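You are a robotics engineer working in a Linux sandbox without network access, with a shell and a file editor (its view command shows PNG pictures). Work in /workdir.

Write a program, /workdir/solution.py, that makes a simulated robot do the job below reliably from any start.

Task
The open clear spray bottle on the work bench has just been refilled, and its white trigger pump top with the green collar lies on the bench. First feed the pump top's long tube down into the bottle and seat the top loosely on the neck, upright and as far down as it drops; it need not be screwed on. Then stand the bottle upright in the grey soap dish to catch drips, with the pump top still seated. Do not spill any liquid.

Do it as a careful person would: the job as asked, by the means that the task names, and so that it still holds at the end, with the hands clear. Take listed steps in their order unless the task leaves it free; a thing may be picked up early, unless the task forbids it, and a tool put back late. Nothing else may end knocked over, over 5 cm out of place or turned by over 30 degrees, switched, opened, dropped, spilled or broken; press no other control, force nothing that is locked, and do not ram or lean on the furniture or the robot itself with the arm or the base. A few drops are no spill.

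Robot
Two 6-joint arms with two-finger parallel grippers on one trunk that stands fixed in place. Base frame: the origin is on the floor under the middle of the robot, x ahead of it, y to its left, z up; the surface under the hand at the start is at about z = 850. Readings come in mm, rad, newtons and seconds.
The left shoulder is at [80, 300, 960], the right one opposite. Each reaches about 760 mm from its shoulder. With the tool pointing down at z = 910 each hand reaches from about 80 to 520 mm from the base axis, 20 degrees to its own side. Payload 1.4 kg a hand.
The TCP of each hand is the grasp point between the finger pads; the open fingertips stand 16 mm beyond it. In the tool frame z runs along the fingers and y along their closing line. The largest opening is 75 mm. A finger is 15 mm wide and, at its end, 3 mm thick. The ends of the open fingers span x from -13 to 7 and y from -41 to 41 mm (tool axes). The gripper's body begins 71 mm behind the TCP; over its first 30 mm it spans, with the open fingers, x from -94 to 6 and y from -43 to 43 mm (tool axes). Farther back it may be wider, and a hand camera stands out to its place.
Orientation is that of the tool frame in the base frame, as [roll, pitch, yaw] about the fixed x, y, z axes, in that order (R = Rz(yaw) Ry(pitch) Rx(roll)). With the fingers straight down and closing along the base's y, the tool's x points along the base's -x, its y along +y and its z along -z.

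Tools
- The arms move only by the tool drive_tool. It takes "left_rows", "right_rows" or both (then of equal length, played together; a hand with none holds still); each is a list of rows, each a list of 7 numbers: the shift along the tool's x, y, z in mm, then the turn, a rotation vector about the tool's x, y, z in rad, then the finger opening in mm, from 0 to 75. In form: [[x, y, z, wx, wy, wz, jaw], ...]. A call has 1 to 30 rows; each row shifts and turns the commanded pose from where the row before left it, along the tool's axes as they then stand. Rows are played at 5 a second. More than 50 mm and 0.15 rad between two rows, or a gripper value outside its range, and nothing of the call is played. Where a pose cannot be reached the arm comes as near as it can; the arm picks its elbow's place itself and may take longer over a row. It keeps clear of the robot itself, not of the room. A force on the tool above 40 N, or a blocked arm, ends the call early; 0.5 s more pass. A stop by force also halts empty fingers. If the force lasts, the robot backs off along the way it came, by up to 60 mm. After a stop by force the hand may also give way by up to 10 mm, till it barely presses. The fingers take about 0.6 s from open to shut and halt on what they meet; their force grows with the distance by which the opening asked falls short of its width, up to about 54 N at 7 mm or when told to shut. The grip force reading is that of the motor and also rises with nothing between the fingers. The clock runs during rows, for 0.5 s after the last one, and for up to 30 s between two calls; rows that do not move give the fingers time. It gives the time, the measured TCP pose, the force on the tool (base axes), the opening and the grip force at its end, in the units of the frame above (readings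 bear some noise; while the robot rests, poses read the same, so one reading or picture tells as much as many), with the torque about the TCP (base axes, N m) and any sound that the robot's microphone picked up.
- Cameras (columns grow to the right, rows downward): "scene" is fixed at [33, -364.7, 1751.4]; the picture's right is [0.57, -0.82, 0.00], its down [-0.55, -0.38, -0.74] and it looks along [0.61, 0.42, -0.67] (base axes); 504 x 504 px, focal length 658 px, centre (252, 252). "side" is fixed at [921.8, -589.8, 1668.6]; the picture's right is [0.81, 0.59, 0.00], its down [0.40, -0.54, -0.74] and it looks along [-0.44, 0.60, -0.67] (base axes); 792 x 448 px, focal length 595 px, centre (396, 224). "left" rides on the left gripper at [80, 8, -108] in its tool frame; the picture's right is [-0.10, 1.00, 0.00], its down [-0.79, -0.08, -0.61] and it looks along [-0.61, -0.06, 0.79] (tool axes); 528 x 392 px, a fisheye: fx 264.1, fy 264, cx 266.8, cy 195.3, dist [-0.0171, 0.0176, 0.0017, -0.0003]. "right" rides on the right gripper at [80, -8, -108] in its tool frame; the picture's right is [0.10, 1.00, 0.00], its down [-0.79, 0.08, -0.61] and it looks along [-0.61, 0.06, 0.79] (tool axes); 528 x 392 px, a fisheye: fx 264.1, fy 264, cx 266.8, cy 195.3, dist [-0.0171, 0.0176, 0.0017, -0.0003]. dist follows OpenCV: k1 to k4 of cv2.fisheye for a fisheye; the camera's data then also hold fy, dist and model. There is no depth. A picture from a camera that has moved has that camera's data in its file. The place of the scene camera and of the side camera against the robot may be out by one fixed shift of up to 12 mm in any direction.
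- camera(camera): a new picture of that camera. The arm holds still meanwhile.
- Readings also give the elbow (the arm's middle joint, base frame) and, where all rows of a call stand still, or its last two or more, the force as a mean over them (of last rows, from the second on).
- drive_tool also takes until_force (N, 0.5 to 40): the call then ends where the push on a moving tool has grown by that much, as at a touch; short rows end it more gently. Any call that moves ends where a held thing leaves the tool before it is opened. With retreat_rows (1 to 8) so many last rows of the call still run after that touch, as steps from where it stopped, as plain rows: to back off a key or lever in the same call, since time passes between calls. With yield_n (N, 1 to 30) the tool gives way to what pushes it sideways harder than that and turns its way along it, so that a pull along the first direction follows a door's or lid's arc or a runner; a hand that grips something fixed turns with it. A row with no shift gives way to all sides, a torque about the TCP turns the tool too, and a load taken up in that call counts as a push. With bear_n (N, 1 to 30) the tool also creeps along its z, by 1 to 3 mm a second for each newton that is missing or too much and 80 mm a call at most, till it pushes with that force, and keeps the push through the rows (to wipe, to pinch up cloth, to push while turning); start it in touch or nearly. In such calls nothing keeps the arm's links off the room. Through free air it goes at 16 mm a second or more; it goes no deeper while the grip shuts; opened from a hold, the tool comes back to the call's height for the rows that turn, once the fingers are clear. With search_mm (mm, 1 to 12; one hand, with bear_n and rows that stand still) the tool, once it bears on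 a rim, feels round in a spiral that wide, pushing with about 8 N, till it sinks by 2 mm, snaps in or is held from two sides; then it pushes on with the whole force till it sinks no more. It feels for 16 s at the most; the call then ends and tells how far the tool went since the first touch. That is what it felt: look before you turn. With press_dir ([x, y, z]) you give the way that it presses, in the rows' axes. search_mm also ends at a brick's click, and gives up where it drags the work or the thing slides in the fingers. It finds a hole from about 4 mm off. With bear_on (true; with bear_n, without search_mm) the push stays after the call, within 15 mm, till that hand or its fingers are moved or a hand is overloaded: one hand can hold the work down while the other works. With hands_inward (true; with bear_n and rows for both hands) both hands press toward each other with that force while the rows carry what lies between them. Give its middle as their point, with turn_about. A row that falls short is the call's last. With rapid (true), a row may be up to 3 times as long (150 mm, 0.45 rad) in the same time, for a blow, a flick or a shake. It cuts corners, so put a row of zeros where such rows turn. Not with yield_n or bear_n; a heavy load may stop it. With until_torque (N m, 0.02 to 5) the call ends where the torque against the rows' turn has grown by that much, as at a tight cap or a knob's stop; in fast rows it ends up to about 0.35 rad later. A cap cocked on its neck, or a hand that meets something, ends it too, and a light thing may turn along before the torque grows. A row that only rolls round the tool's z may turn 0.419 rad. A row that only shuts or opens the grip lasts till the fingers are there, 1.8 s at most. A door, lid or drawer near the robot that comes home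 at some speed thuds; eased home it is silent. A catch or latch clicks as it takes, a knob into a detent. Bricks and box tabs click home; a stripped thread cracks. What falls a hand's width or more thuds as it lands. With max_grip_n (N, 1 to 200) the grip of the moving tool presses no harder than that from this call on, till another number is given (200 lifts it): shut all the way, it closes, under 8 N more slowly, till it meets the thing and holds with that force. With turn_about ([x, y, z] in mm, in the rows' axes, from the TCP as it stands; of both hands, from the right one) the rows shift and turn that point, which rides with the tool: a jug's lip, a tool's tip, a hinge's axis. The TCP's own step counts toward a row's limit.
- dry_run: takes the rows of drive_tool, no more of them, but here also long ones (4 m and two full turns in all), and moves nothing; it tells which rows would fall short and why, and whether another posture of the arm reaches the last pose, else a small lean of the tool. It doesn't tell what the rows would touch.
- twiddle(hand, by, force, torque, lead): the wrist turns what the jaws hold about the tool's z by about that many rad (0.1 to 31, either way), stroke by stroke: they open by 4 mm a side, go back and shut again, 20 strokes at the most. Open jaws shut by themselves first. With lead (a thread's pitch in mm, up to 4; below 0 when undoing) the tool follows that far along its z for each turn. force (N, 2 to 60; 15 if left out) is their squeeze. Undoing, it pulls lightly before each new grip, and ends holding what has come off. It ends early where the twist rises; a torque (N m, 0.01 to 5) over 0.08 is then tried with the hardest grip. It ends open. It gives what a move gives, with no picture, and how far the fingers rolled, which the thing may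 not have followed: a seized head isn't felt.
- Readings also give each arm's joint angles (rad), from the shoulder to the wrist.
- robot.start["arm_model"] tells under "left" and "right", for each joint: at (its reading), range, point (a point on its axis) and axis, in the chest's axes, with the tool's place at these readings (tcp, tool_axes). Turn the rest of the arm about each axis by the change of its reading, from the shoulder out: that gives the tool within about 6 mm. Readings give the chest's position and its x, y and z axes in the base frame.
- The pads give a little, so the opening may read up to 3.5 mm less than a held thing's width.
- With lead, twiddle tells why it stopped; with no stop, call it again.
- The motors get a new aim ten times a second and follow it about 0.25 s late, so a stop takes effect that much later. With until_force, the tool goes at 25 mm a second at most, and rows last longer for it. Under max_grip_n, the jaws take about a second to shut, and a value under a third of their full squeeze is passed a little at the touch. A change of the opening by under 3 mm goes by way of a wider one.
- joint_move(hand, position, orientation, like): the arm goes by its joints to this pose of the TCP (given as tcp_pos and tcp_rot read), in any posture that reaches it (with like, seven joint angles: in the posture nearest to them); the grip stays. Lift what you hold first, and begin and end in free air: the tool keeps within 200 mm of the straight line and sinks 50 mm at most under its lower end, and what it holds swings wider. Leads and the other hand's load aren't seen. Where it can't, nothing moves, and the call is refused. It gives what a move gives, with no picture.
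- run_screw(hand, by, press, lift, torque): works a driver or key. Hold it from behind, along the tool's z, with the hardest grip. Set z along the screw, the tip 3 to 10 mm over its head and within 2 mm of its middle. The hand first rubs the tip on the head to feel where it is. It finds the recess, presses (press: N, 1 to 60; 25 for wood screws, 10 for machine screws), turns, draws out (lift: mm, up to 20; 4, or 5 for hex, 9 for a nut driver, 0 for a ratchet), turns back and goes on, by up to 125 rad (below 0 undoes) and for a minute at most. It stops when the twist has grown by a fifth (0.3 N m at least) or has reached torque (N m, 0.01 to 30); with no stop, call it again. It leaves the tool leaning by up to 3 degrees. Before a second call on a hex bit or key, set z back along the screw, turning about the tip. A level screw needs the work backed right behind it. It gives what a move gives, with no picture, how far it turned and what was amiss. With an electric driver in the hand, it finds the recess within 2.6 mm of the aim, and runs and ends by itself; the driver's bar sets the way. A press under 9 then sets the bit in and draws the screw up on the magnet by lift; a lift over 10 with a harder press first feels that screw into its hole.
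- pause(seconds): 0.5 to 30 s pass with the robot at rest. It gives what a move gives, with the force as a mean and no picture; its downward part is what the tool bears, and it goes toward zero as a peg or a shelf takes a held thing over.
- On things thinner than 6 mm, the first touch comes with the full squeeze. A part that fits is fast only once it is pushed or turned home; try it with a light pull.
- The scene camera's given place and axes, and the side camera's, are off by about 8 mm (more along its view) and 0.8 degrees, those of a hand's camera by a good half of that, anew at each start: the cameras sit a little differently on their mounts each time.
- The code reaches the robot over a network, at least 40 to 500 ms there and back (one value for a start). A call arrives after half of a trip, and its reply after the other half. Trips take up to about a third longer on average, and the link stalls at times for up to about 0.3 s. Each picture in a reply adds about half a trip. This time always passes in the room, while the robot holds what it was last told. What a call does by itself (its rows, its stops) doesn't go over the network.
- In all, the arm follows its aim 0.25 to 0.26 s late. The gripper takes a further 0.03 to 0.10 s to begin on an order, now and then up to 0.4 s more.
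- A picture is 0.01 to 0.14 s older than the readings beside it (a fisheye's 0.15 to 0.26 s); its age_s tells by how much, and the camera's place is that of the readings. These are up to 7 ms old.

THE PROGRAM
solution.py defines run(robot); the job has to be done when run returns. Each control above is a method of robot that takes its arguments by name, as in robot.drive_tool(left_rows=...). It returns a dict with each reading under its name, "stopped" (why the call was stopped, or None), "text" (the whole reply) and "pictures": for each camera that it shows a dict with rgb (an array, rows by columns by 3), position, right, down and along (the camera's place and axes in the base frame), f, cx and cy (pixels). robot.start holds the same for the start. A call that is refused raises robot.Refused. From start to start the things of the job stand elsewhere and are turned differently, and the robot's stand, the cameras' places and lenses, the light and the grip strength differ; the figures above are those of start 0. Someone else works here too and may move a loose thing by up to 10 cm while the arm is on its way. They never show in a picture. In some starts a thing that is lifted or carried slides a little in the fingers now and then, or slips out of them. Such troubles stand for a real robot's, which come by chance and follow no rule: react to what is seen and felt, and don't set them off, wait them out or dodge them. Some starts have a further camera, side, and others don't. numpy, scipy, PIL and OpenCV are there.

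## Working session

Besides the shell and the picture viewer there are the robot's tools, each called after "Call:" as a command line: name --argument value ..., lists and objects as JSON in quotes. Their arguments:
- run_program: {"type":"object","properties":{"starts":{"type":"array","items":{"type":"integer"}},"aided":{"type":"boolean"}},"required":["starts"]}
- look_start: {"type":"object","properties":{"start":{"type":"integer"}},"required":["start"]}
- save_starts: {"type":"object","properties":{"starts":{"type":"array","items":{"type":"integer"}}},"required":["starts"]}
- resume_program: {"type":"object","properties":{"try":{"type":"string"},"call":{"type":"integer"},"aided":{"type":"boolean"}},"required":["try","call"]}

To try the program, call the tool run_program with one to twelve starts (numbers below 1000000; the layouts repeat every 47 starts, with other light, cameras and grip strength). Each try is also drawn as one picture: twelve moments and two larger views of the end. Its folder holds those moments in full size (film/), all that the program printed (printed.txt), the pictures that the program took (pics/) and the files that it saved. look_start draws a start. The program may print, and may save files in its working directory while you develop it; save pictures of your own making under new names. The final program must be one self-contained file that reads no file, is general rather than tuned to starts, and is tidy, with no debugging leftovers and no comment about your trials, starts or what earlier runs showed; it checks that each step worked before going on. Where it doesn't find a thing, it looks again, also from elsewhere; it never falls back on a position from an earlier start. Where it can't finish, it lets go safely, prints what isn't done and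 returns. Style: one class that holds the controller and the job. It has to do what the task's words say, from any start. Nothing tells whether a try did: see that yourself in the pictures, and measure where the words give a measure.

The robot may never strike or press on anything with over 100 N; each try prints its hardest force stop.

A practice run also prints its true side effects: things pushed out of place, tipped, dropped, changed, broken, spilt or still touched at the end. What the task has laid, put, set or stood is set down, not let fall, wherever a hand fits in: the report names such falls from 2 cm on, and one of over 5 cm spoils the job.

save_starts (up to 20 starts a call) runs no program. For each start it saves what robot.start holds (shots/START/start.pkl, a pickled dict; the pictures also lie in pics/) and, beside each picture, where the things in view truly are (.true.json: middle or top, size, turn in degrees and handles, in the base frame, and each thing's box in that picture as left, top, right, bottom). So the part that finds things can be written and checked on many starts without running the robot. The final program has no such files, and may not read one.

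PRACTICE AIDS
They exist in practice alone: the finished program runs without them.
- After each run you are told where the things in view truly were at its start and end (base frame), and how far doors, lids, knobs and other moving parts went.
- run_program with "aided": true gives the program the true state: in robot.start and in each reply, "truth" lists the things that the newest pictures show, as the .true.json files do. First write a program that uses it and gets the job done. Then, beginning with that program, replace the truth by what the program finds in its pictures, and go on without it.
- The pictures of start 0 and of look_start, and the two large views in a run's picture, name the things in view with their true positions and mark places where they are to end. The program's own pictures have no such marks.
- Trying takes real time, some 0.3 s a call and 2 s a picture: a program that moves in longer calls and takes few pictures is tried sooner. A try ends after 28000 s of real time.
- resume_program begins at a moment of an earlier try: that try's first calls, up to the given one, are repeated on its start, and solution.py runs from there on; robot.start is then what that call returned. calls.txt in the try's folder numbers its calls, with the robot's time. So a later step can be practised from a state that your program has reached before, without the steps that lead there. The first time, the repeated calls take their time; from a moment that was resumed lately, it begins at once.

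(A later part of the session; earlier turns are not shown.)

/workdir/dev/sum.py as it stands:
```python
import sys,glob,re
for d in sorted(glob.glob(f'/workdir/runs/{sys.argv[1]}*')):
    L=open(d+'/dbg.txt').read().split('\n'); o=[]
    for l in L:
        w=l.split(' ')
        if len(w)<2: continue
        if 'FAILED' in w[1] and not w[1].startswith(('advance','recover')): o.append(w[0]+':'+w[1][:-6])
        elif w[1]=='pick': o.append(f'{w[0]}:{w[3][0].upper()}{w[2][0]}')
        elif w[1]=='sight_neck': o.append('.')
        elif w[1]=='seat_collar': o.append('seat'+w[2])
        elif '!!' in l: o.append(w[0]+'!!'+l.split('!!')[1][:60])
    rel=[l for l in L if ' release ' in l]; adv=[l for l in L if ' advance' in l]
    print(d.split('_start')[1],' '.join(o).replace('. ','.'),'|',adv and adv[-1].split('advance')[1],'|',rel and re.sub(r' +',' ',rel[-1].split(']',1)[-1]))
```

Call:
run_program --starts '[1186,952,2001,2033,2077,2124,2172,2228,2287,2336,2385,2437]' --aided true

```text
start 1186: the program ran to its end; ended at 309 s after 249 calls; force stops 0; side effects: none; picture: runs/035_start1186/film.png
truly, at the start (base frame, mm): spray head middle [496.0, -155.0, 883.0], turned -91.0 degrees; spray bottle middle [749.0, -145.0, 969.0], turned -168.0 degrees; soap dish middle [567.0, 117.0, 862.0], turned 152.0 degrees; spray nozzle middle [495.0, -282.0, 859.0], turned to 90.0 degrees (shut 0.0, open 90.0); trigger middle [495.0, -248.0, 868.0], turned to -0.0 degrees (shut 0.0, open 19.0); left bench drawer middle [621.0, 307.0, 712.0], slid to 0.0 (shut 0.0, open 340.0); scouring sponge middle [750.0, 350.0, 865.0]; middle bench drawer middle [621.0, -220.0, 712.0], slid to 0.0 (shut 0.0, open 340.0)
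truly, at the end (base frame, mm): spray head middle [570.0, 119.0, 1013.0], turned -33.0 degrees; spray bottle middle [570.0, 120.0, 978.0], turned 148.0 degrees; soap dish middle [567.0, 117.0, 862.0], turned 152.0 degrees; trigger middle [598.0, 102.0, 1102.0], turned to -0.0 degrees (shut 0.0, open 19.0); spray nozzle middle [610.0, 94.0, 1134.0], turned to 90.0 degrees (shut 0.0, open 90.0)
truly, parts that move: spray nozzle turns from 0 (shut) to 90 (open) degrees: 90 at the start, 90 to 90 on the way, 90 at the end; trigger turns from 0 (shut) to 19 (open) degrees: -0 at the start, -0 to -0 on the way, -0 at the end; left bench drawer slides from 0 (shut) to 340 (open) mm: 0 at the start, 0 to 0 on the way, 0 at the end; middle bench drawer slides from 0 (shut) to 340 (open) mm: 0 at the start, 0 to 0 on the way, 0 at the end; utility room light switch turns from -7 (shut) to 7 (open) degrees: 7 at the start, 7 to 7 on the way, 7 at the end; bathroom light switch turns from -7 (shut) to 7 (open) degrees: 7 at the start, 7 to 7 on the way, 7 at the end

start 952: the program ran to its end; ended at 308 s after 251 calls; force stops 0; side effects: none; picture: runs/035_start952/film.png
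truly, at the start (base frame, mm): spray head middle [549.0, -46.0, 883.0], turned -91.0 degrees; spray bottle middle [736.0, -121.0, 969.0], turned 79.0 degrees; soap dish middle [747.0, 166.0, 862.0], turned -82.0 degrees; spray nozzle middle [548.0, -173.0, 859.0], turned to 90.0 degrees (shut 0.0, open 90.0); trigger middle [548.0, -139.0, 868.0], turned to -0.0 degrees (shut 0.0, open 19.0); left bench drawer middle [571.0, 307.0, 712.0], slid to 0.0 (shut 0.0, open 340.0); middle bench drawer middle [571.0, -220.0, 712.0], slid to 0.0 (shut 0.0, open 340.0); scouring sponge middle [700.0, 350.0, 865.0]; measuring jug middle [790.0, -362.0, 922.0], turned -120.0 degrees
truly, at the end (base frame, mm): spray head middle [752.0, 165.0, 1013.0], turned 25.0 degrees; spray bottle middle [752.0, 165.0, 978.0], turned 93.0 degrees; soap dish middle [747.0, 166.0, 862.0], turned -82.0 degrees; utility room light switch middle [113.0, 583.0, 1203.0], turned to 7.0 degrees (shut -7.0, open 7.0); bathroom light switch middle [86.0, 583.0, 1203.0], turned to 7.0 degrees (shut -7.0, open 7.0)
truly, parts that move: spray nozzle turns from 0 (shut) to 90 (open) degrees: 90 at the start, 90 to 90 on the way, 90 at the end; trigger turns from 0 (shut) to 19 (open) degrees: -0 at the start, -0 to -0 on the way, -0 at the end; left bench drawer slides from 0 (shut) to 340 (open) mm: 0 at the start, 0 to 0 on the way, 0 at the end; middle bench drawer slides from 0 (shut) to 340 (open) mm: 0 at the start, 0 to 0 on the way, 0 at the end; utility room light switch turns from -7 (shut) to 7 (open) degrees: 7 at the start, 7 to 7 on the way, 7 at the end; bathroom light switch turns from -7 (shut) to 7 (open) degrees: 7 at the start, 7 to 7 on the way, 7 at the end; soap dispenser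 pump slides from 0 (shut) to 13 (open) mm: -0 at the start, -0 to -0 on the way, -0 at the end

start 2001: the program ran to its end; ended at 477 s after 322 calls; force stops 0; side effects: none; picture: runs/035_start2001/film.png
truly, at the start (base frame, mm): spray head middle [511.0, -15.0, 877.0], turned -26.0 degrees; spray bottle middle [532.0, -254.0, 969.0], turned 29.0 degrees; soap dish middle [595.0, 87.0, 862.0], turned 103.0 degrees; left bench drawer middle [571.0, 257.0, 712.0], slid to 0.0 (shut 0.0, open 340.0); spray nozzle middle [500.0, -143.0, 859.0], turned to 90.0 degrees (shut 0.0, open 90.0); trigger middle [501.0, -108.0, 864.0], turned to -0.0 degrees (shut 0.0, open 19.0); scouring sponge middle [700.0, 300.0, 865.0]; middle bench drawer middle [571.0, -270.0, 712.0], slid to 0.0 (shut 0.0, open 340.0)
truly, at the end (base frame, mm): spray head middle [598.0, 89.0, 1013.0], turned 99.0 degrees; spray bottle middle [598.0, 89.0, 978.0], turned 103.0 degrees; soap dish middle [595.0, 87.0, 862.0], turned 103.0 degrees; utility room light switch middle [113.0, 533.0, 1203.0], turned to 7.0 degrees (shut -7.0, open 7.0); bathroom light switch middle [86.0, 533.0, 1203.0], turned to 7.0 degrees (shut -7.0, open 7.0); spray nozzle middle [591.0, 136.0, 1134.0], turned to 90.0 degrees (shut 0.0, open 90.0); trigger middle [593.0, 122.0, 1102.0], turned to -0.0 degrees (shut 0.0, open 19.0)
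truly, parts that move: left bench drawer slides from 0 (shut) to 340 (open) mm: 0 at the start, 0 to 0 on the way, 0 at the end; spray nozzle turns from 0 (shut) to 90 (open) degrees: 90 at the start, 90 to 90 on the way, 90 at the end; trigger turns from 0 (shut) to 19 (open) degrees: -0 at the start, -0 to -0 on the way, -0 at the end; middle bench drawer slides from 0 (shut) to 340 (open) mm: 0 at the start, 0 to 0 on the way, 0 at the end; utility room light switch turns from -7 (shut) to 7 (open) degrees: 7 at the start, 7 to 7 on the way, 7 at the end; bathroom light switch turns from -7 (shut) to 7 (open) degrees: 7 at the start, 7 to 7 on the way, 7 at the end

start 2033: the program ran to its end; ended at 377 s after 252 calls; force stops 0; side effects: none; picture: runs/035_start2033/film.png
truly, at the start (base frame, mm): spray head middle [549.0, -46.0, 883.0], turned -91.0 degrees; spray bottle middle [736.0, -121.0, 969.0], turned 79.0 degrees; soap dish middle [747.0, 166.0, 862.0], turned -82.0 degrees; spray nozzle middle [548.0, -173.0, 859.0], turned to 90.0 degrees (shut 0.0, open 90.0); trigger middle [548.0, -139.0, 868.0], turned to -0.0 degrees (shut 0.0, open 19.0); left bench drawer middle [571.0, 307.0, 712.0], slid to 0.0 (shut 0.0, open 340.0); middle bench drawer middle [571.0, -220.0, 712.0], slid to 0.0 (shut 0.0, open 340.0); scouring sponge middle [700.0, 350.0, 865.0]; measuring jug middle [790.0, -362.0, 922.0], turned -120.0 degrees
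truly, at the end (base frame, mm): spray head middle [754.0, 165.0, 1013.0], turned 30.0 degrees; spray bottle middle [753.0, 165.0, 978.0], turned 95.0 degrees; soap dish middle [747.0, 166.0, 862.0], turned -82.0 degrees; utility room light switch middle [113.0, 583.0, 1203.0], turned to 7.0 degrees (shut -7.0, open 7.0); bathroom light switch middle [86.0, 583.0, 1203.0], turned to 7.0 degrees (shut -7.0, open 7.0)
truly, parts that move: spray nozzle turns from 0 (shut) to 90 (open) degrees: 90 at the start, 90 to 90 on the way, 90 at the end; trigger turns from 0 (shut) to 19 (open) degrees: -0 at the start, -0 to -0 on the way, -0 at the end; left bench drawer slides from 0 (shut) to 340 (open) mm: 0 at the start, 0 to 0 on the way, 0 at the end; middle bench drawer slides from 0 (shut) to 340 (open) mm: 0 at the start, 0 to 0 on the way, 0 at the end; utility room light switch turns from -7 (shut) to 7 (open) degrees: 7 at the start, 7 to 7 on the way, 7 at the end; bathroom light switch turns from -7 (shut) to 7 (open) degrees: 7 at the start, 7 to 7 on the way, 7 at the end; soap dispenser pump slides from 0 (shut) to 13 (open) mm: -0 at the start, -0 to -0 on the way, -0 at the end

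start 2077: the program ran to its end; ended at 279 s after 220 calls; force stops 0; side effects: none; picture: runs/035_start2077/film.png
truly, at the start (base frame, mm): spray head middle [463.0, -55.0, 883.0], turned -91.0 degrees; spray bottle middle [677.0, -113.0, 969.0], turned -21.0 degrees; soap dish middle [580.0, 87.0, 862.0], turned 143.0 degrees; spray nozzle middle [462.0, -182.0, 859.0], turned to 90.0 degrees (shut 0.0, open 90.0); trigger middle [462.0, -148.0, 868.0], turned to -0.0 degrees (shut 0.0, open 19.0); left bench drawer middle [621.0, 407.0, 712.0], slid to 0.0 (shut 0.0, open 340.0); measuring jug middle [705.0, -370.0, 922.0], turned -120.0 degrees; middle bench drawer middle [621.0, -120.0, 712.0], slid to 0.0 (shut 0.0, open 340.0); scouring sponge middle [750.0, 450.0, 865.0]; bottle brush middle [589.0, -700.0, 882.0], turned -88.0 degrees; right bench drawer middle [621.0, -647.0, 712.0], slid to 0.0 (shut 0.0, open 340.0)
truly, at the end (base frame, mm): spray head middle [583.0, 91.0, 1013.0], turned -6.0 degrees; spray bottle middle [583.0, 91.0, 978.0], turned -33.0 degrees; soap dish middle [580.0, 87.0, 862.0], turned 143.0 degrees; utility room light switch middle [163.0, 683.0, 1203.0], turned to 7.0 degrees (shut -7.0, open 7.0); trigger middle [616.0, 88.0, 1102.0], turned to -0.0 degrees (shut 0.0, open 19.0); spray nozzle middle [631.0, 86.0, 1134.0], turned to 90.0 degrees (shut 0.0, open 90.0); measuring jug middle [705.0, -370.0, 922.0], turned -120.0 degrees
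truly, parts that move: spray nozzle turns from 0 (shut) to 90 (open) degrees: 90 at the start, 90 to 90 on the way, 90 at the end; trigger turns from 0 (shut) to 19 (open) degrees: -0 at the start, -0 to -0 on the way, -0 at the end; left bench drawer slides from 0 (shut) to 340 (open) mm: 0 at the start, 0 to 0 on the way, 0 at the end; middle bench drawer slides from 0 (shut) to 340 (open) mm: 0 at the start, 0 to 0 on the way, 0 at the end; right bench drawer slides from 0 (shut) to 340 (open) mm: 0 at the start, 0 to 0 on the way, 0 at the end; utility room light switch turns from -7 (shut) to 7 (open) degrees: 7 at the start, 7 to 7 on the way, 7 at the end; bathroom light switch turns from -7 (shut) to 7 (open) degrees: 7 at the start, 7 to 7 on the way, 7 at the end

start 2124: the program ran to its end; ended at 279 s after 227 calls; force stops 0; side effects: none; picture: runs/035_start2124/film.png
truly, at the start (base frame, mm): spray head middle [463.0, -55.0, 883.0], turned -91.0 degrees; spray bottle middle [677.0, -113.0, 969.0], turned -21.0 degrees; soap dish middle [580.0, 87.0, 862.0], turned 143.0 degrees; spray nozzle middle [462.0, -182.0, 859.0], turned to 90.0 degrees (shut 0.0, open 90.0); trigger middle [462.0, -148.0, 868.0], turned to -0.0 degrees (shut 0.0, open 19.0); left bench drawer middle [621.0, 407.0, 712.0], slid to 0.0 (shut 0.0, open 340.0); measuring jug middle [705.0, -370.0, 922.0], turned -120.0 degrees; middle bench drawer middle [621.0, -120.0, 712.0], slid to 0.0 (shut 0.0, open 340.0); scouring sponge middle [750.0, 450.0, 865.0]; bottle brush middle [589.0, -700.0, 882.0], turned -88.0 degrees; right bench drawer middle [621.0, -647.0, 712.0], slid to 0.0 (shut 0.0, open 340.0)
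truly, at the end (base frame, mm): spray head middle [583.0, 90.0, 1013.0], turned -4.0 degrees; spray bottle middle [582.0, 90.0, 978.0], turned -37.0 degrees; soap dish middle [580.0, 87.0, 862.0], turned 143.0 degrees; trigger middle [616.0, 87.0, 1102.0], turned to -0.0 degrees (shut 0.0, open 19.0); spray nozzle middle [630.0, 87.0, 1134.0], turned to 90.0 degrees (shut 0.0, open 90.0); measuring jug middle [705.0, -370.0, 922.0], turned -120.0 degrees
truly, parts that move: spray nozzle turns from 0 (shut) to 90 (open) degrees: 90 at the start, 90 to 90 on the way, 90 at the end; trigger turns from 0 (shut) to 19 (open) degrees: -0 at the start, -0 to -0 on the way, -0 at the end; left bench drawer slides from 0 (shut) to 340 (open) mm: 0 at the start, 0 to 0 on the way, 0 at the end; middle bench drawer slides from 0 (shut) to 340 (open) mm: 0 at the start, 0 to 0 on the way, 0 at the end; right bench drawer slides from 0 (shut) to 340 (open) mm: 0 at the start, 0 to 0 on the way, 0 at the end; utility room light switch turns from -7 (shut) to 7 (open) degrees: 7 at the start, 7 to 7 on the way, 7 at the end; bathroom light switch turns from -7 (shut) to 7 (open) degrees: 7 at the start, 7 to 7 on the way, 7 at the end
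advance: the bottle has slid down in the fingers

start 2172: the program ran to its end; ended at 211 s after 173 calls; force stops 0; side effects: none; picture: runs/035_start2172/film.png
truly, at the start (base frame, mm): spray head middle [449.0, -97.0, 883.0], turned -91.0 degrees; spray bottle middle [549.0, -92.0, 969.0], turned -37.0 degrees; soap dish middle [634.0, 133.0, 862.0], turned 123.0 degrees; trigger middle [448.0, -190.0, 868.0], turned to -0.0 degrees (shut 0.0, open 19.0); left bench drawer middle [471.0, 307.0, 712.0], slid to 0.0 (shut 0.0, open 340.0); middle bench drawer middle [471.0, -220.0, 712.0], slid to 0.0 (shut 0.0, open 340.0); scouring sponge middle [600.0, 350.0, 865.0]; measuring jug middle [690.0, -412.0, 922.0], turned -120.0 degrees; bar of soap middle [760.0, 310.0, 865.0], turned -75.0 degrees; nail brush middle [760.0, 450.0, 867.0], turned -70.0 degrees; oil vial middle [820.0, -150.0, 879.0], turned -90.0 degrees; vial cap middle [820.0, -150.0, 904.0], turned -90.0 degrees
truly, at the end (base frame, mm): spray head middle [640.0, 132.0, 1013.0], turned -1.0 degrees; spray bottle middle [640.0, 132.0, 978.0], turned -59.0 degrees; soap dish middle [634.0, 133.0, 862.0], turned 123.0 degrees; scouring sponge middle [600.0, 350.0, 865.0]; trigger middle [673.0, 131.0, 1102.0], turned to -0.0 degrees (shut 0.0, open 19.0); measuring jug middle [690.0, -412.0, 922.0], turned -120.0 degrees; spray nozzle middle [688.0, 131.0, 1134.0], turned to 90.0 degrees (shut 0.0, open 90.0); left bench drawer middle [471.0, 307.0, 712.0], slid to 0.0 (shut 0.0, open 340.0)
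truly, parts that move: trigger turns from 0 (shut) to 19 (open) degrees: -0 at the start, -0 to -0 on the way, -0 at the end; left bench drawer slides from 0 (shut) to 340 (open) mm: 0 at the start, 0 to 0 on the way, 0 at the end; middle bench drawer slides from 0 (shut) to 340 (open) mm: 0 at the start, 0 to 0 on the way, 0 at the end; spray nozzle turns from 0 (shut) to 90 (open) degrees: 90 at the start, 90 to 90 on the way, 90 at the end; soap dispenser pump slides from 0 (shut) to 13 (open) mm: -0 at the start, -0 to -0 on the way, -0 at the end; bathroom light switch turns from -7 (shut) to 7 (open) degrees: 7 at the start, 7 to 7 on the way, 7 at the end

start 2228: the program ran to its end; ended at 292 s after 240 calls; force stops 0; side effects: none; picture: runs/035_start2228/film.png
truly, at the start (base frame, mm): spray head middle [549.0, -103.0, 883.0], turned -91.0 degrees; spray bottle middle [716.0, -68.0, 969.0], turned -57.0 degrees; soap dish middle [691.0, 99.0, 862.0], turned -98.0 degrees; spray nozzle middle [548.0, -230.0, 859.0], turned to 90.0 degrees (shut 0.0, open 90.0); trigger middle [548.0, -196.0, 868.0], turned to -0.0 degrees (shut 0.0, open 19.0); left bench drawer middle [571.0, 257.0, 712.0], slid to 0.0 (shut 0.0, open 340.0); middle bench drawer middle [571.0, -270.0, 712.0], slid to 0.0 (shut 0.0, open 340.0); scouring sponge middle [700.0, 300.0, 865.0]; measuring jug middle [790.0, -418.0, 922.0], turned -120.0 degrees
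truly, at the end (base frame, mm): spray head middle [698.0, 99.0, 1013.0], turned -4.0 degrees; spray bottle middle [698.0, 99.0, 978.0], turned -102.0 degrees; soap dish middle [691.0, 99.0, 862.0], turned -97.0 degrees; utility room light switch middle [113.0, 533.0, 1203.0], turned to 7.0 degrees (shut -7.0, open 7.0); bathroom light switch middle [86.0, 533.0, 1203.0], turned to 7.0 degrees (shut -7.0, open 7.0)
truly, parts that move: spray nozzle turns from 0 (shut) to 90 (open) degrees: 90 at the start, 90 to 90 on the way, 90 at the end; trigger turns from 0 (shut) to 19 (open) degrees: -0 at the start, -0 to -0 on the way, -0 at the end; left bench drawer slides from 0 (shut) to 340 (open) mm: 0 at the start, 0 to 0 on the way, 0 at the end; middle bench drawer slides from 0 (shut) to 340 (open) mm: 0 at the start, 0 to 0 on the way, 0 at the end; utility room light switch turns from -7 (shut) to 7 (open) degrees: 7 at the start, 7 to 7 on the way, 7 at the end; bathroom light switch turns from -7 (shut) to 7 (open) degrees: 7 at the start, 7 to 7 on the way, 7 at the end; soap dispenser pump slides from 0 (shut) to 13 (open) mm: -0 at the start, -0 to -0 on the way, -0 at the end

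start 2287: the program ran to its end; ended at 414 s after 255 calls; force stops 0; side effects: none; picture: runs/035_start2287/film.png
truly, at the start (base frame, mm): spray head middle [499.0, -115.0, 883.0], turned -91.0 degrees; spray bottle middle [746.0, -58.0, 969.0], turned 168.0 degrees; soap dish middle [643.0, 204.0, 862.0], turned -4.0 degrees; spray nozzle middle [498.0, -242.0, 859.0], turned to 90.0 degrees (shut 0.0, open 90.0); trigger middle [498.0, -208.0, 868.0], turned to -0.0 degrees (shut 0.0, open 19.0); left bench drawer middle [521.0, 307.0, 712.0], slid to 0.0 (shut 0.0, open 340.0); scouring sponge middle [650.0, 350.0, 865.0]; middle bench drawer middle [521.0, -220.0, 712.0], slid to 0.0 (shut 0.0, open 340.0); bar of soap middle [810.0, 310.0, 865.0], turned -75.0 degrees; nail brush middle [810.0, 450.0, 867.0], turned -70.0 degrees
truly, at the end (base frame, mm): spray head middle [649.0, 201.0, 1013.0], turned 48.0 degrees; spray bottle middle [649.0, 201.0, 978.0], turned 176.0 degrees; soap dish middle [643.0, 204.0, 862.0], turned -4.0 degrees; utility room light switch middle [63.0, 583.0, 1203.0], turned to 7.0 degrees (shut -7.0, open 7.0); trigger middle [671.0, 226.0, 1102.0], turned to -0.0 degrees (shut 0.0, open 19.0); spray nozzle middle [681.0, 237.0, 1134.0], turned to 90.0 degrees (shut 0.0, open 90.0); bathroom light switch middle [36.0, 583.0, 1203.0], turned to 7.0 degrees (shut -7.0, open 7.0); scouring sponge middle [650.0, 350.0, 865.0]
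truly, parts that move: spray nozzle turns from 0 (shut) to 90 (open) degrees: 90 at the start, 90 to 90 on the way, 90 at the end; trigger turns from 0 (shut) to 19 (open) degrees: -0 at the start, -0 to -0 on the way, -0 at the end; left bench drawer slides from 0 (shut) to 340 (open) mm: 0 at the start, 0 to 0 on the way, 0 at the end; middle bench drawer slides from 0 (shut) to 340 (open) mm: 0 at the start, 0 to 0 on the way, 0 at the end; utility room light switch turns from -7 (shut) to 7 (open) degrees: 7 at the start, 7 to 7 on the way, 7 at the end; bathroom light switch turns from -7 (shut) to 7 (open) degrees: 7 at the start, 7 to 7 on the way, 7 at the end; soap dispenser pump slides from 0 (shut) to 13 (open) mm: -0 at the start, -0 to -0 on the way, -0 at the end

start 2336: the program ran to its end; ended at 344 s after 251 calls; force stops 0; side effects: none; picture: runs/035_start2336/film.png
truly, at the start (base frame, mm): spray head middle [499.0, -124.0, 883.0], turned -91.0 degrees; spray bottle middle [703.0, -180.0, 969.0], turned -14.0 degrees; soap dish middle [642.0, 192.0, 862.0], turned -9.0 degrees; spray nozzle middle [498.0, -251.0, 859.0], turned to 90.0 degrees (shut 0.0, open 90.0); trigger middle [498.0, -217.0, 868.0], turned to -0.0 degrees (shut 0.0, open 19.0); left bench drawer middle [521.0, 257.0, 712.0], slid to 0.0 (shut 0.0, open 340.0); scouring sponge middle [650.0, 300.0, 865.0]; middle bench drawer middle [521.0, -270.0, 712.0], slid to 0.0 (shut 0.0, open 340.0); bar of soap middle [810.0, 260.0, 865.0], turned -75.0 degrees; nail brush middle [810.0, 400.0, 867.0], turned -70.0 degrees
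truly, at the end (base frame, mm): spray head middle [640.0, 186.0, 1013.0], turned 11.0 degrees; spray bottle middle [640.0, 186.0, 978.0], turned -11.0 degrees; soap dish middle [642.0, 192.0, 862.0], turned -9.0 degrees; trigger middle [672.0, 192.0, 1102.0], turned to -0.0 degrees (shut 0.0, open 19.0); spray nozzle middle [687.0, 195.0, 1134.0], turned to 90.0 degrees (shut 0.0, open 90.0); scouring sponge middle [650.0, 300.0, 865.0]
truly, parts that move: spray nozzle turns from 0 (shut) to 90 (open) degrees: 90 at the start, 90 to 90 on the way, 90 at the end; trigger turns from 0 (shut) to 19 (open) degrees: -0 at the start, -0 to -0 on the way, -0 at the end; left bench drawer slides from 0 (shut) to 340 (open) mm: 0 at the start, 0 to 0 on the way, 0 at the end; middle bench drawer slides from 0 (shut) to 340 (open) mm: 0 at the start, 0 to 0 on the way, 0 at the end; utility room light switch turns from -7 (shut) to 7 (open) degrees: 7 at the start, 7 to 7 on the way, 7 at the end; bathroom light switch turns from -7 (shut) to 7 (open) degrees: 7 at the start, 7 to 7 on the way, 7 at the end; shower gel bottle flip lid turns from 0 (shut) to 150 (open) degrees: -0 at the start, -0 to -0 on the way, -0 at the end; junior shampoo bottle flip lid turns from 0 (shut) to 150 (open) degrees: -0 at the start, -0 to -0 on the way, -0 at the end
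advance: the bottle is not seen where it was

start 2385: the program ran to its end; ended at 284 s after 226 calls; force stops 0; side effects: none; picture: runs/035_start2385/film.png
truly, at the start (base frame, mm): spray head middle [449.0, -57.0, 883.0], turned -91.0 degrees; spray bottle middle [679.0, -86.0, 969.0], turned -13.0 degrees; soap dish middle [648.0, 169.0, 862.0], turned -1.0 degrees; spray nozzle middle [448.0, -184.0, 859.0], turned to 90.0 degrees (shut 0.0, open 90.0); trigger middle [448.0, -150.0, 868.0], turned to -0.0 degrees (shut 0.0, open 19.0); left bench drawer middle [471.0, 307.0, 712.0], slid to 0.0 (shut 0.0, open 340.0); middle bench drawer middle [471.0, -220.0, 712.0], slid to 0.0 (shut 0.0, open 340.0); scouring sponge middle [600.0, 350.0, 865.0]; measuring jug middle [690.0, -373.0, 922.0], turned -120.0 degrees; bar of soap middle [760.0, 310.0, 865.0], turned -75.0 degrees; nail brush middle [760.0, 450.0, 867.0], turned -70.0 degrees; bottle brush middle [575.0, -702.0, 882.0], turned -88.0 degrees; oil vial middle [820.0, -150.0, 879.0], turned -90.0 degrees; vial cap middle [820.0, -150.0, 904.0], turned -90.0 degrees
truly, at the end (base frame, mm): spray head middle [646.0, 165.0, 1013.0], turned -39.0 degrees; spray bottle middle [646.0, 165.0, 978.0], turned 0.0 degrees; soap dish middle [648.0, 169.0, 862.0], turned -1.0 degrees; scouring sponge middle [600.0, 350.0, 865.0]; utility room light switch middle [13.0, 583.0, 1203.0], turned to 7.0 degrees (shut -7.0, open 7.0); trigger middle [672.0, 145.0, 1102.0], turned to -0.0 degrees (shut 0.0, open 19.0); measuring jug middle [690.0, -373.0, 922.0], turned -120.0 degrees; spray nozzle middle [684.0, 135.0, 1134.0], turned to 90.0 degrees (shut 0.0, open 90.0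); left bench drawer middle [471.0, 307.0, 712.0], slid to 0.0 (shut 0.0, open 340.0)
truly, parts that move: spray nozzle turns from 0 (shut) to 90 (open) degrees: 90 at the start, 90 to 90 on the way, 90 at the end; trigger turns from 0 (shut) to 19 (open) degrees: -0 at the start, -0 to -0 on the way, -0 at the end; left bench drawer slides from 0 (shut) to 340 (open) mm: 0 at the start, 0 to 0 on the way, 0 at the end; middle bench drawer slides from 0 (shut) to 340 (open) mm: 0 at the start, 0 to 0 on the way, 0 at the end; utility room light switch turns from -7 (shut) to 7 (open) degrees: 7 at the start, 7 to 7 on the way, 7 at the end; bathroom light switch turns from -7 (shut) to 7 (open) degrees: 7 at the start, 7 to 7 on the way, 7 at the end; soap dispenser pump slides from 0 (shut) to 13 (open) mm: -0 at the start, -0 to -0 on the way, -0 at the end

start 2437: the program ran to its end; ended at 559 s after 425 calls; force stops 0; side effects: none; picture: runs/035_start2437/film.png
truly, at the start (base frame, mm): spray head middle [549.0, -100.0, 883.0], turned -91.0 degrees; spray bottle middle [690.0, -29.0, 969.0], turned 158.0 degrees; soap dish middle [625.0, 111.0, 862.0], turned -76.0 degrees; spray nozzle middle [548.0, -227.0, 859.0], turned to 90.0 degrees (shut 0.0, open 90.0); trigger middle [548.0, -193.0, 868.0], turned to -0.0 degrees (shut 0.0, open 19.0); left bench drawer middle [571.0, 307.0, 712.0], slid to 0.0 (shut 0.0, open 340.0); middle bench drawer middle [571.0, -220.0, 712.0], slid to 0.0 (shut 0.0, open 340.0); scouring sponge middle [700.0, 350.0, 865.0]; measuring jug middle [790.0, -415.0, 922.0], turned -120.0 degrees
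truly, at the end (base frame, mm): spray head middle [631.0, 112.0, 1013.0], turned -48.0 degrees; spray bottle middle [631.0, 112.0, 978.0], turned 104.0 degrees; soap dish middle [625.0, 111.0, 862.0], turned -76.0 degrees; trigger middle [653.0, 87.0, 1102.0], turned to -0.0 degrees (shut 0.0, open 19.0); spray nozzle middle [663.0, 76.0, 1134.0], turned to 90.0 degrees (shut 0.0, open 90.0)
truly, parts that move: spray nozzle turns from 0 (shut) to 90 (open) degrees: 90 at the start, 90 to 90 on the way, 90 at the end; trigger turns from 0 (shut) to 19 (open) degrees: -0 at the start, -0 to -0 on the way, -0 at the end; left bench drawer slides from 0 (shut) to 340 (open) mm: 0 at the start, 0 to 0 on the way, 0 at the end; middle bench drawer slides from 0 (shut) to 340 (open) mm: 0 at the start, 0 to 0 on the way, 0 at the end; utility room light switch turns from -7 (shut) to 7 (open) degrees: 7 at the start, 7 to 7 on the way, 7 at the end; bathroom light switch turns from -7 (shut) to 7 (open) degrees: 7 at the start, 7 to 7 on the way, 7 at the end; junior shampoo bottle flip lid turns from 0 (shut) to 150 (open) degrees: -0 at the start, -0 to -0 on the way, -0 at the end; shower gel bottle flip lid turns from 0 (shut) to 150 (open) degrees: -0 at the start, -0 to -0 on the way, -0 at the end
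```

```bash
cd /workdir/dev; python3 sum.py 035; grep -v "settle\|confirm \|locate \|map_clutter\| lift " ../runs/035_start2437/dbg.txt | cut -c1-170 | head -70
```

```text
1186 56:Rb 122:Rt ..seat219.5 201:Rb |  True t=302.3 |  tilt 0 in dish [-1.2 -4.1 9. ] -4
2001 55:Rb 117:Rt 152:Lb 204:Rt .seat223.5 278:Rb |  True t=469.9 |  tilt 0 top-b [ -0.1 -0.2 234. ] tilt 0 in dish [ 1.3 -3.4 9. ] -0
2033 56:Rb 124:Rt ...seat220.9 206:Lb |  True t=368.6 |  tilt 0 in dish [1.8 5.8 9. ] 177
2077 61:Rt ..seat204.5 ..seat204.5 ...seat221.2 173:Rb |  True t=271.7 |  tilt 0 top-b [ 0.4 -0.1 234.1] tilt 0 in dish [ 0. -5. 9.] -176
2124 57:Rt ...seat220.8 136:Rb 142:check_hold! 142:carry_bottle! 180:Rb |  True t=271.8 |  tilt 0 in dish [ 0.2 -3.6 9. ] 180
2172 56:Rt ..seat223.2 128:Lb |  True t=203.9 |  tilt 0 in dish [-4.1 -4.5 9. ] 178
2228 54:Rb 112:Rt ...seat221.4 193:Lb |  True t=284.7 |  tilt 0 top-b [ 0.3 -0.2 234.1] tilt 0 in dish [-0.9 6.9 9. ] -5
2287 55:Rb 111:Rt ...seat222.4 212:Lb |  True t=405.9 |  tilt 0 in dish [ 6.2 -2.6 9. ] 180
2336 56:Rt 66:confirm! ...seat223.0 153:Rb 207:Lb |  True t=336.6 |  tilt 0 top-b [ 0. 0.1 234. ] tilt 0 in dish [-1. -6.2 9. ] -2
2385 55:Rb 109:Rt .seat221.4 181:Lb |  True t=276.9 |  tilt 0 top-b [ 0.4 0.1 234.1] tilt 0 in dish [-1.9 -4. 9. ] 1
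2437 56:Rt ..seat206.4 ..seat204.6 ..seat206.7 ..seat205.7 ...seat206.8 ..seat205.8 241:Rt ...seat206.5 ..seat205.5 ..seat222.3 328:Rb 381:Lb |  True t=551.8 |  tilt 0 top-b [ 0.1 -0.2 234.1] tilt 0 in dish [0.5 6.1 9. ] -180
952 58:Rb 130:Rt .seat220.8 205:Lb |  True t=300.2 |  tilt 0 top-b [ 0.1 -0.2 234. ] tilt 0 in dish [1.7 4.8 9. ] 175
31 calibrate (np.int64(1894), {'left': array([ 0.3,  0.5,  0.2, -2.3, -1.8, -1.7]), 'right': array([-0.1, -0. , -0. ,  1.3,  0.7,  5. ])})
42 locate_top True [ 546.6 -179.8  895.8] err -1.8 -1.7 -2.3 / 0 0 -3 depth -1.0 q 0.79 0.79
42 plan_feeding right [ 0.  23.1 13. ]
56 pick top right gap 32.1 [ -0.3   0.  -10.9] [ -1.9   7.7 -24.1] err 0.8 -2.5 -1.0 / -4 0 -6
60 check_hold [  0.3  -0.1 -12.7] [  3.1   5.7 -20.5] err 0.1 -1.1 0.2 / 0 -1 -2  q 0.75
60 plan_feeding right [ 8.  23.1 13. ]
66 check_hold [  2.5   0.5 -13.2] [  2.5   6.7 -12.2] ?  q 0.59 0.59 0.46 0.28 0.39 0.23 0.38 0.33 0.37 0.27 0.30 0.26 0.29
72 check_hold [  2.    0.6 -13.4] [  2.6   7.1 -11.9] ?  q 0.58 0.41 0.46 0.28 0.46 0.26 0.31 0.29 0.32 0.27 0.22 0.28 0.18
78 check_hold [  2.3   0.6 -13.7] [  2.6   7.2 -11.7] ?  q 0.57 0.41 0.53 0.38 0.43 0.23 0.38 0.27 0.31 0.26 0.32 0.28 0.21
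85 check_hold [  1.9   1.2 -13.9] [  2.6   7.3 -11.6] err 0.7 -2.8 -0.9 / 0 1 7 tip [  5.2  -1.3 -21. ] q 0.58 0.57 0.58 0.38 0.42 0.26 0.35 0.28 0.38 0.25 0.31 0.21 0.24
90 check_hold [  2.4   0.7 -13.3] [  2.4   7.4 -11.6] err 1.7 -3.8 -0.9 / 0 1 7  q 0.59 0.42 0.58 0.41 0.54 0.31 0.37 0.31 0.37 0.26 0.28 0.24 0.28
98 check_hold [  2.8   0.4 -12.3] [  2.3   9.9 -11.8] err 1.2 -1.1 0.1 / -1 3 7  q 0.61
104 sight_neck [2.1 0.7 0. ] est [  4.5  -1.9 255.8] TRUE bottle [690. -29. 850.] tilt 0 top-b [  2.8  -2.7 254.1] tilt 5
110 sight_neck [-0.   0.4  0. ] est [  6.5  -2.  257.8] TRUE bottle [690. -29. 850.] tilt 0 top-b [  4.8  -2.8 257.3] tilt 5
113 seat_collar 206.4 TRUE bottle [690. -29. 850.] tilt 0 top-b [ -3.2  -1.3 248.3] tilt 6
122 sight_neck [-0.5  2.2  0. ] est [ -4.3   1.1 259.3] TRUE bottle [690. -29. 850.] tilt 0 top-b [ -6.4   1.  258.2] tilt 10
128 sight_neck [0.2 0.4 0. ] est [ -3.6   3.3 256.3] TRUE bottle [690. -29. 850.] tilt 0 top-b [ -5.7   4.2 255. ] tilt 10
131 seat_collar 204.6 TRUE bottle [694. -30. 850.] tilt 0 top-b [ -4.3   3.1 249.7] tilt 7
137 check_hold [  3.1   0.2 -14.3] [  2.1  10.1 -12.2] err 0.7 -3.0 -0.6 / 0 3 7  q 0.50
142 sight_neck [ 3.5 -3.9  0. ] est [  2.5   3.1 257.2] TRUE bottle [694. -30. 850.] tilt 0 top-b [  1.5   3.5 257.3] tilt 5
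146 sight_neck [-0.4 -0.2  0. ] est [  7.   -2.  258.4] TRUE bottle [694. -30. 850.] tilt 0 top-b [  5.5  -1.4 258.2] tilt 5
149 seat_collar 206.7 TRUE bottle [694. -30. 850.] tilt 0 top-b [ -2.6  -1.3 248.9] tilt 5
157 sight_neck [-1.   2.2  0. ] est [ -3.1   1.7 259.5] TRUE bottle [694. -30. 850.] tilt 0 top-b [ -4.7   1.4 260. ] tilt 10
163 sight_neck [0.3 0.3 0. ] est [ -3.6   2.7 258.4] TRUE bottle [694. -30. 850.] tilt 0 top-b [ -5.3   2.7 258.2] tilt 9
166 seat_collar 205.7 TRUE bottle [699. -30. 850.] tilt 0 top-b [ -4.6   1.2 249.1] tilt 6
173 check_hold [  3.2   0.3 -13.8] [  1.8   9.6 -12.3] err 1.3 -2.3 -0.0 / 0 2 6  q 0.48
179 sight_neck [ 5.4 -1.3  0. ] est [  1.2   0.5 257.7] TRUE bottle [699. -30. 850.] tilt 0 top-b [ -0.8   0.5 257.5] tilt 5
183 sight_neck [ 1.3 -2.1  0. ] est [  5.4   1.5 258.2] TRUE bottle [699. -30. 850.] tilt 0 top-b [  4.1   0.5 257.6] tilt 5
186 sight_neck [-1.2  0.6  0. ] est [  7.2  -1.5 257.5] TRUE bottle [699. -30. 850.] tilt 0 top-b [  5.1  -2.3 257.4] tilt 5
189 seat_collar 206.8 TRUE bottle [699. -30. 850.] tilt 0 top-b [ -2.5  -2.5 249.2] tilt 5
199 sight_neck [-0.1  3.   0. ] est [ -4.7   0.6 261.2] TRUE bottle [699. -30. 850.] tilt 0 top-b [ -6.4   0.3 261.6] tilt 9
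203 sight_neck [0.2 0.4 0. ] est [ -4.    3.3 259.1] TRUE bottle [699. -30. 850.] tilt 0 top-b [ -5.6   3.1 258.8] tilt 9
206 seat_collar 205.8 TRUE bottle [703. -31. 850.] tilt 0 top-b [ -4.    2.2 249.1] tilt 6
212 release TRUE bottle [703. -31. 850.] tilt 0 top-b [ -2.8   3.9 247.9] tilt 9
212 advance False t=271.6
227 locate_top True [ 700.1  -29.3 1094.9] err -0.1 -2.2 -3.0 / -0 1 -1 depth 205.8 q 0.64 0.64 0.63 0.59 0.74 0.65 0.66 0.61 0.64 0.64 0.64 0.68 0.73 0.69
227 plan_feeding right [24.  22.6 13. ]
241 pick top right gap 32.7 [-1.6 -0.7 -0.2] [ 0.3  8.  -0.2] ?
244 check_hold [-1.5  0.4  0.1] [ 0.3  8.2 -0.1] err 1.2 -1.8 -1.2 / 0 1 0  q 0.40
244 plan_feeding right [24.  22.6 13. ]
247 check_hold [-1.2  0.3  0.1] [ 0.3  8.4 -0.1] err 1.1 -1.8 -1.4 / 1 1 0  q 0.38
251 sight_neck [ 0.8 -1.2  0. ] est [  6.1   1.8 258. ] TRUE bottle [703. -31. 850.] tilt 0 top-b [  4.8   1.8 256.4] tilt 6
254 sight_neck [ 1.6 -0.1  0. ] est [  5.5  -0.1 258.2] TRUE bottle [703. -31. 850.] tilt 0 top-b [  5.8   0.  256.4] tilt 6
260 sight_neck [-0.7  1.   0. ] est [  8.   -0.7 258.5] TRUE bottle [703. -31. 850.] tilt 0 top-b [  7.8  -1.1 256.7] tilt 6
263 seat_collar 206.5 TRUE bottle [704. -30. 850.] tilt 0 top-b [ -1.6  -2.6 249.3] tilt 5
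271 sight_neck [-0.   3.2  0. ] est [ -4.3  -1.8 257.2] TRUE bottle [704. -30. 850.] tilt 0 top-b [ -5.2  -1.5 257.5] tilt 8
277 sight_neck [0.4 0.5 0. ] est [ -3.8   1.  257.7] TRUE bottle [704. -30. 850.] tilt 0 top-b [ -4.2   2.3 257.1] tilt 8
280 seat_collar 205.5 TRUE bottle [709. -30. 850.] tilt 0 top-b [ -2.9   2.4 249.7] tilt 5
286 check_hold [-1.2 -0.1 -2.1] [0.2 8.7 0.1] err -1.1 -1.7 -1.3 / 0 2 0  q 0.52
290 sight_neck [ 3.2 -4.7  0. ] est [  3.6   5.7 258.9] TRUE bottle [709. -30. 850.] tilt 0 top-b [  2.5   5.8 258.6] tilt 6
293 sight_neck [-0.3  0.3  0. ] est [  8.3  -0.6 258.2] TRUE bottle [709. -30. 850.] tilt 0 top-b [  6.7  -0.7 258. ] tilt 6
296 seat_collar 222.3 TRUE bottle [709. -31. 850.] tilt 0 top-b [ -1.   -0.  233.7] tilt 1
299 release TRUE bottle [709. -31. 850.] tilt 0 top-b [  0.9   0.2 233. ] tilt 0
299 advance False t=388.8
314 locate_top True [ 709.1  -32.5 1082.2] ? depth 219.6 q 0.65 0.63 0.64 0.62 0.74 0.74 0.65 0.61 0.65 0.64 0.63 0.62 0.74 0.74
328 pick bottle right gap 42.9 [170.1   1.5  -5.5] [ -0.3   0.1 155.9] err 0.6 0.1 -1.5 / 2
334 check_hold [170.9  -1.   -8.7] [  1.2   1.7 155. ] err 0.9 -1.8 -0.3 / 1  q 0.58 0.56 0.51 0.21
343 check_hold [167.5  -0.9 -11.5] [  2.5   1.8 153.5] err 0.6 0.7 1.6 / -1  q 0.54 0.52 0.50 0.37
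344 carry_bottle err 4.6 -1.7 1.8 / -1 TRUE bottle [494.   3. 865.] tilt 1 top-b [ -1.8   0.5 234.4] tilt 1
346 lower 1.2 TRUE bottle [498.   1. 849.] tilt 2 top-b [ -2.3  -2.  234.8] tilt 2
349 release TRUE bottle [501.   2. 850.] tilt 0 top-b [  0.5   0.1 232.9] tilt 0
349 advance False t=459.4
364 locate_top True [ 501.4    1.  1081.2] err -0.2 -1.1 -1.8 / -0 1 -0 depth 222.5 q 0.61 0.64 0.60 0.65 0.72 0.72 0.61 0.61 0.61 0.63 0.60 0.62 0.65 0.72
381 pick bottle left gap 40.8 [171.2   0.3  -5.7] [  0.1  -0.1 144.1] err 3.6 -0.2 -0.4 / -5
386 check_hold [169.4  -0.8  -8.3] [  1.    1.  144.7] err 0.6 -3.1 2.4 / -4  q 0.63
393 check_hold [168.7  -1.2 -10.1] [  1.5   1.2 145.5] err 3.2 -3.5 4.2 / -4  q 0.65
399 check_hold [169.8  -1.6 -10.6] [  1.4   1.1 147.4] err 3.6 -0.8 2.4 / -2  q 0.61 0.62 0.44 0.35
400 carry_bottle err 3.8 -0.6 2.1 / -1 TRUE bottle [619. 110. 893.] tilt 1 top-b [ -2.    0.1 234.2] tilt 1 in dish [-0.5 -6.1 43. ] 179
405 lower 4.8 TRUE bottle [626. 113. 859.] tilt 2 top-b [ -4.5   0.2 234.6] tilt 2 in dish [-1.7  1.5  9. ] -180
408 release TRUE bottle [631. 112. 859.] tilt 0 top-b [  0.1  -0.2 234.1] tilt 0 in dish [0.5 6.1 9. ] -180
```

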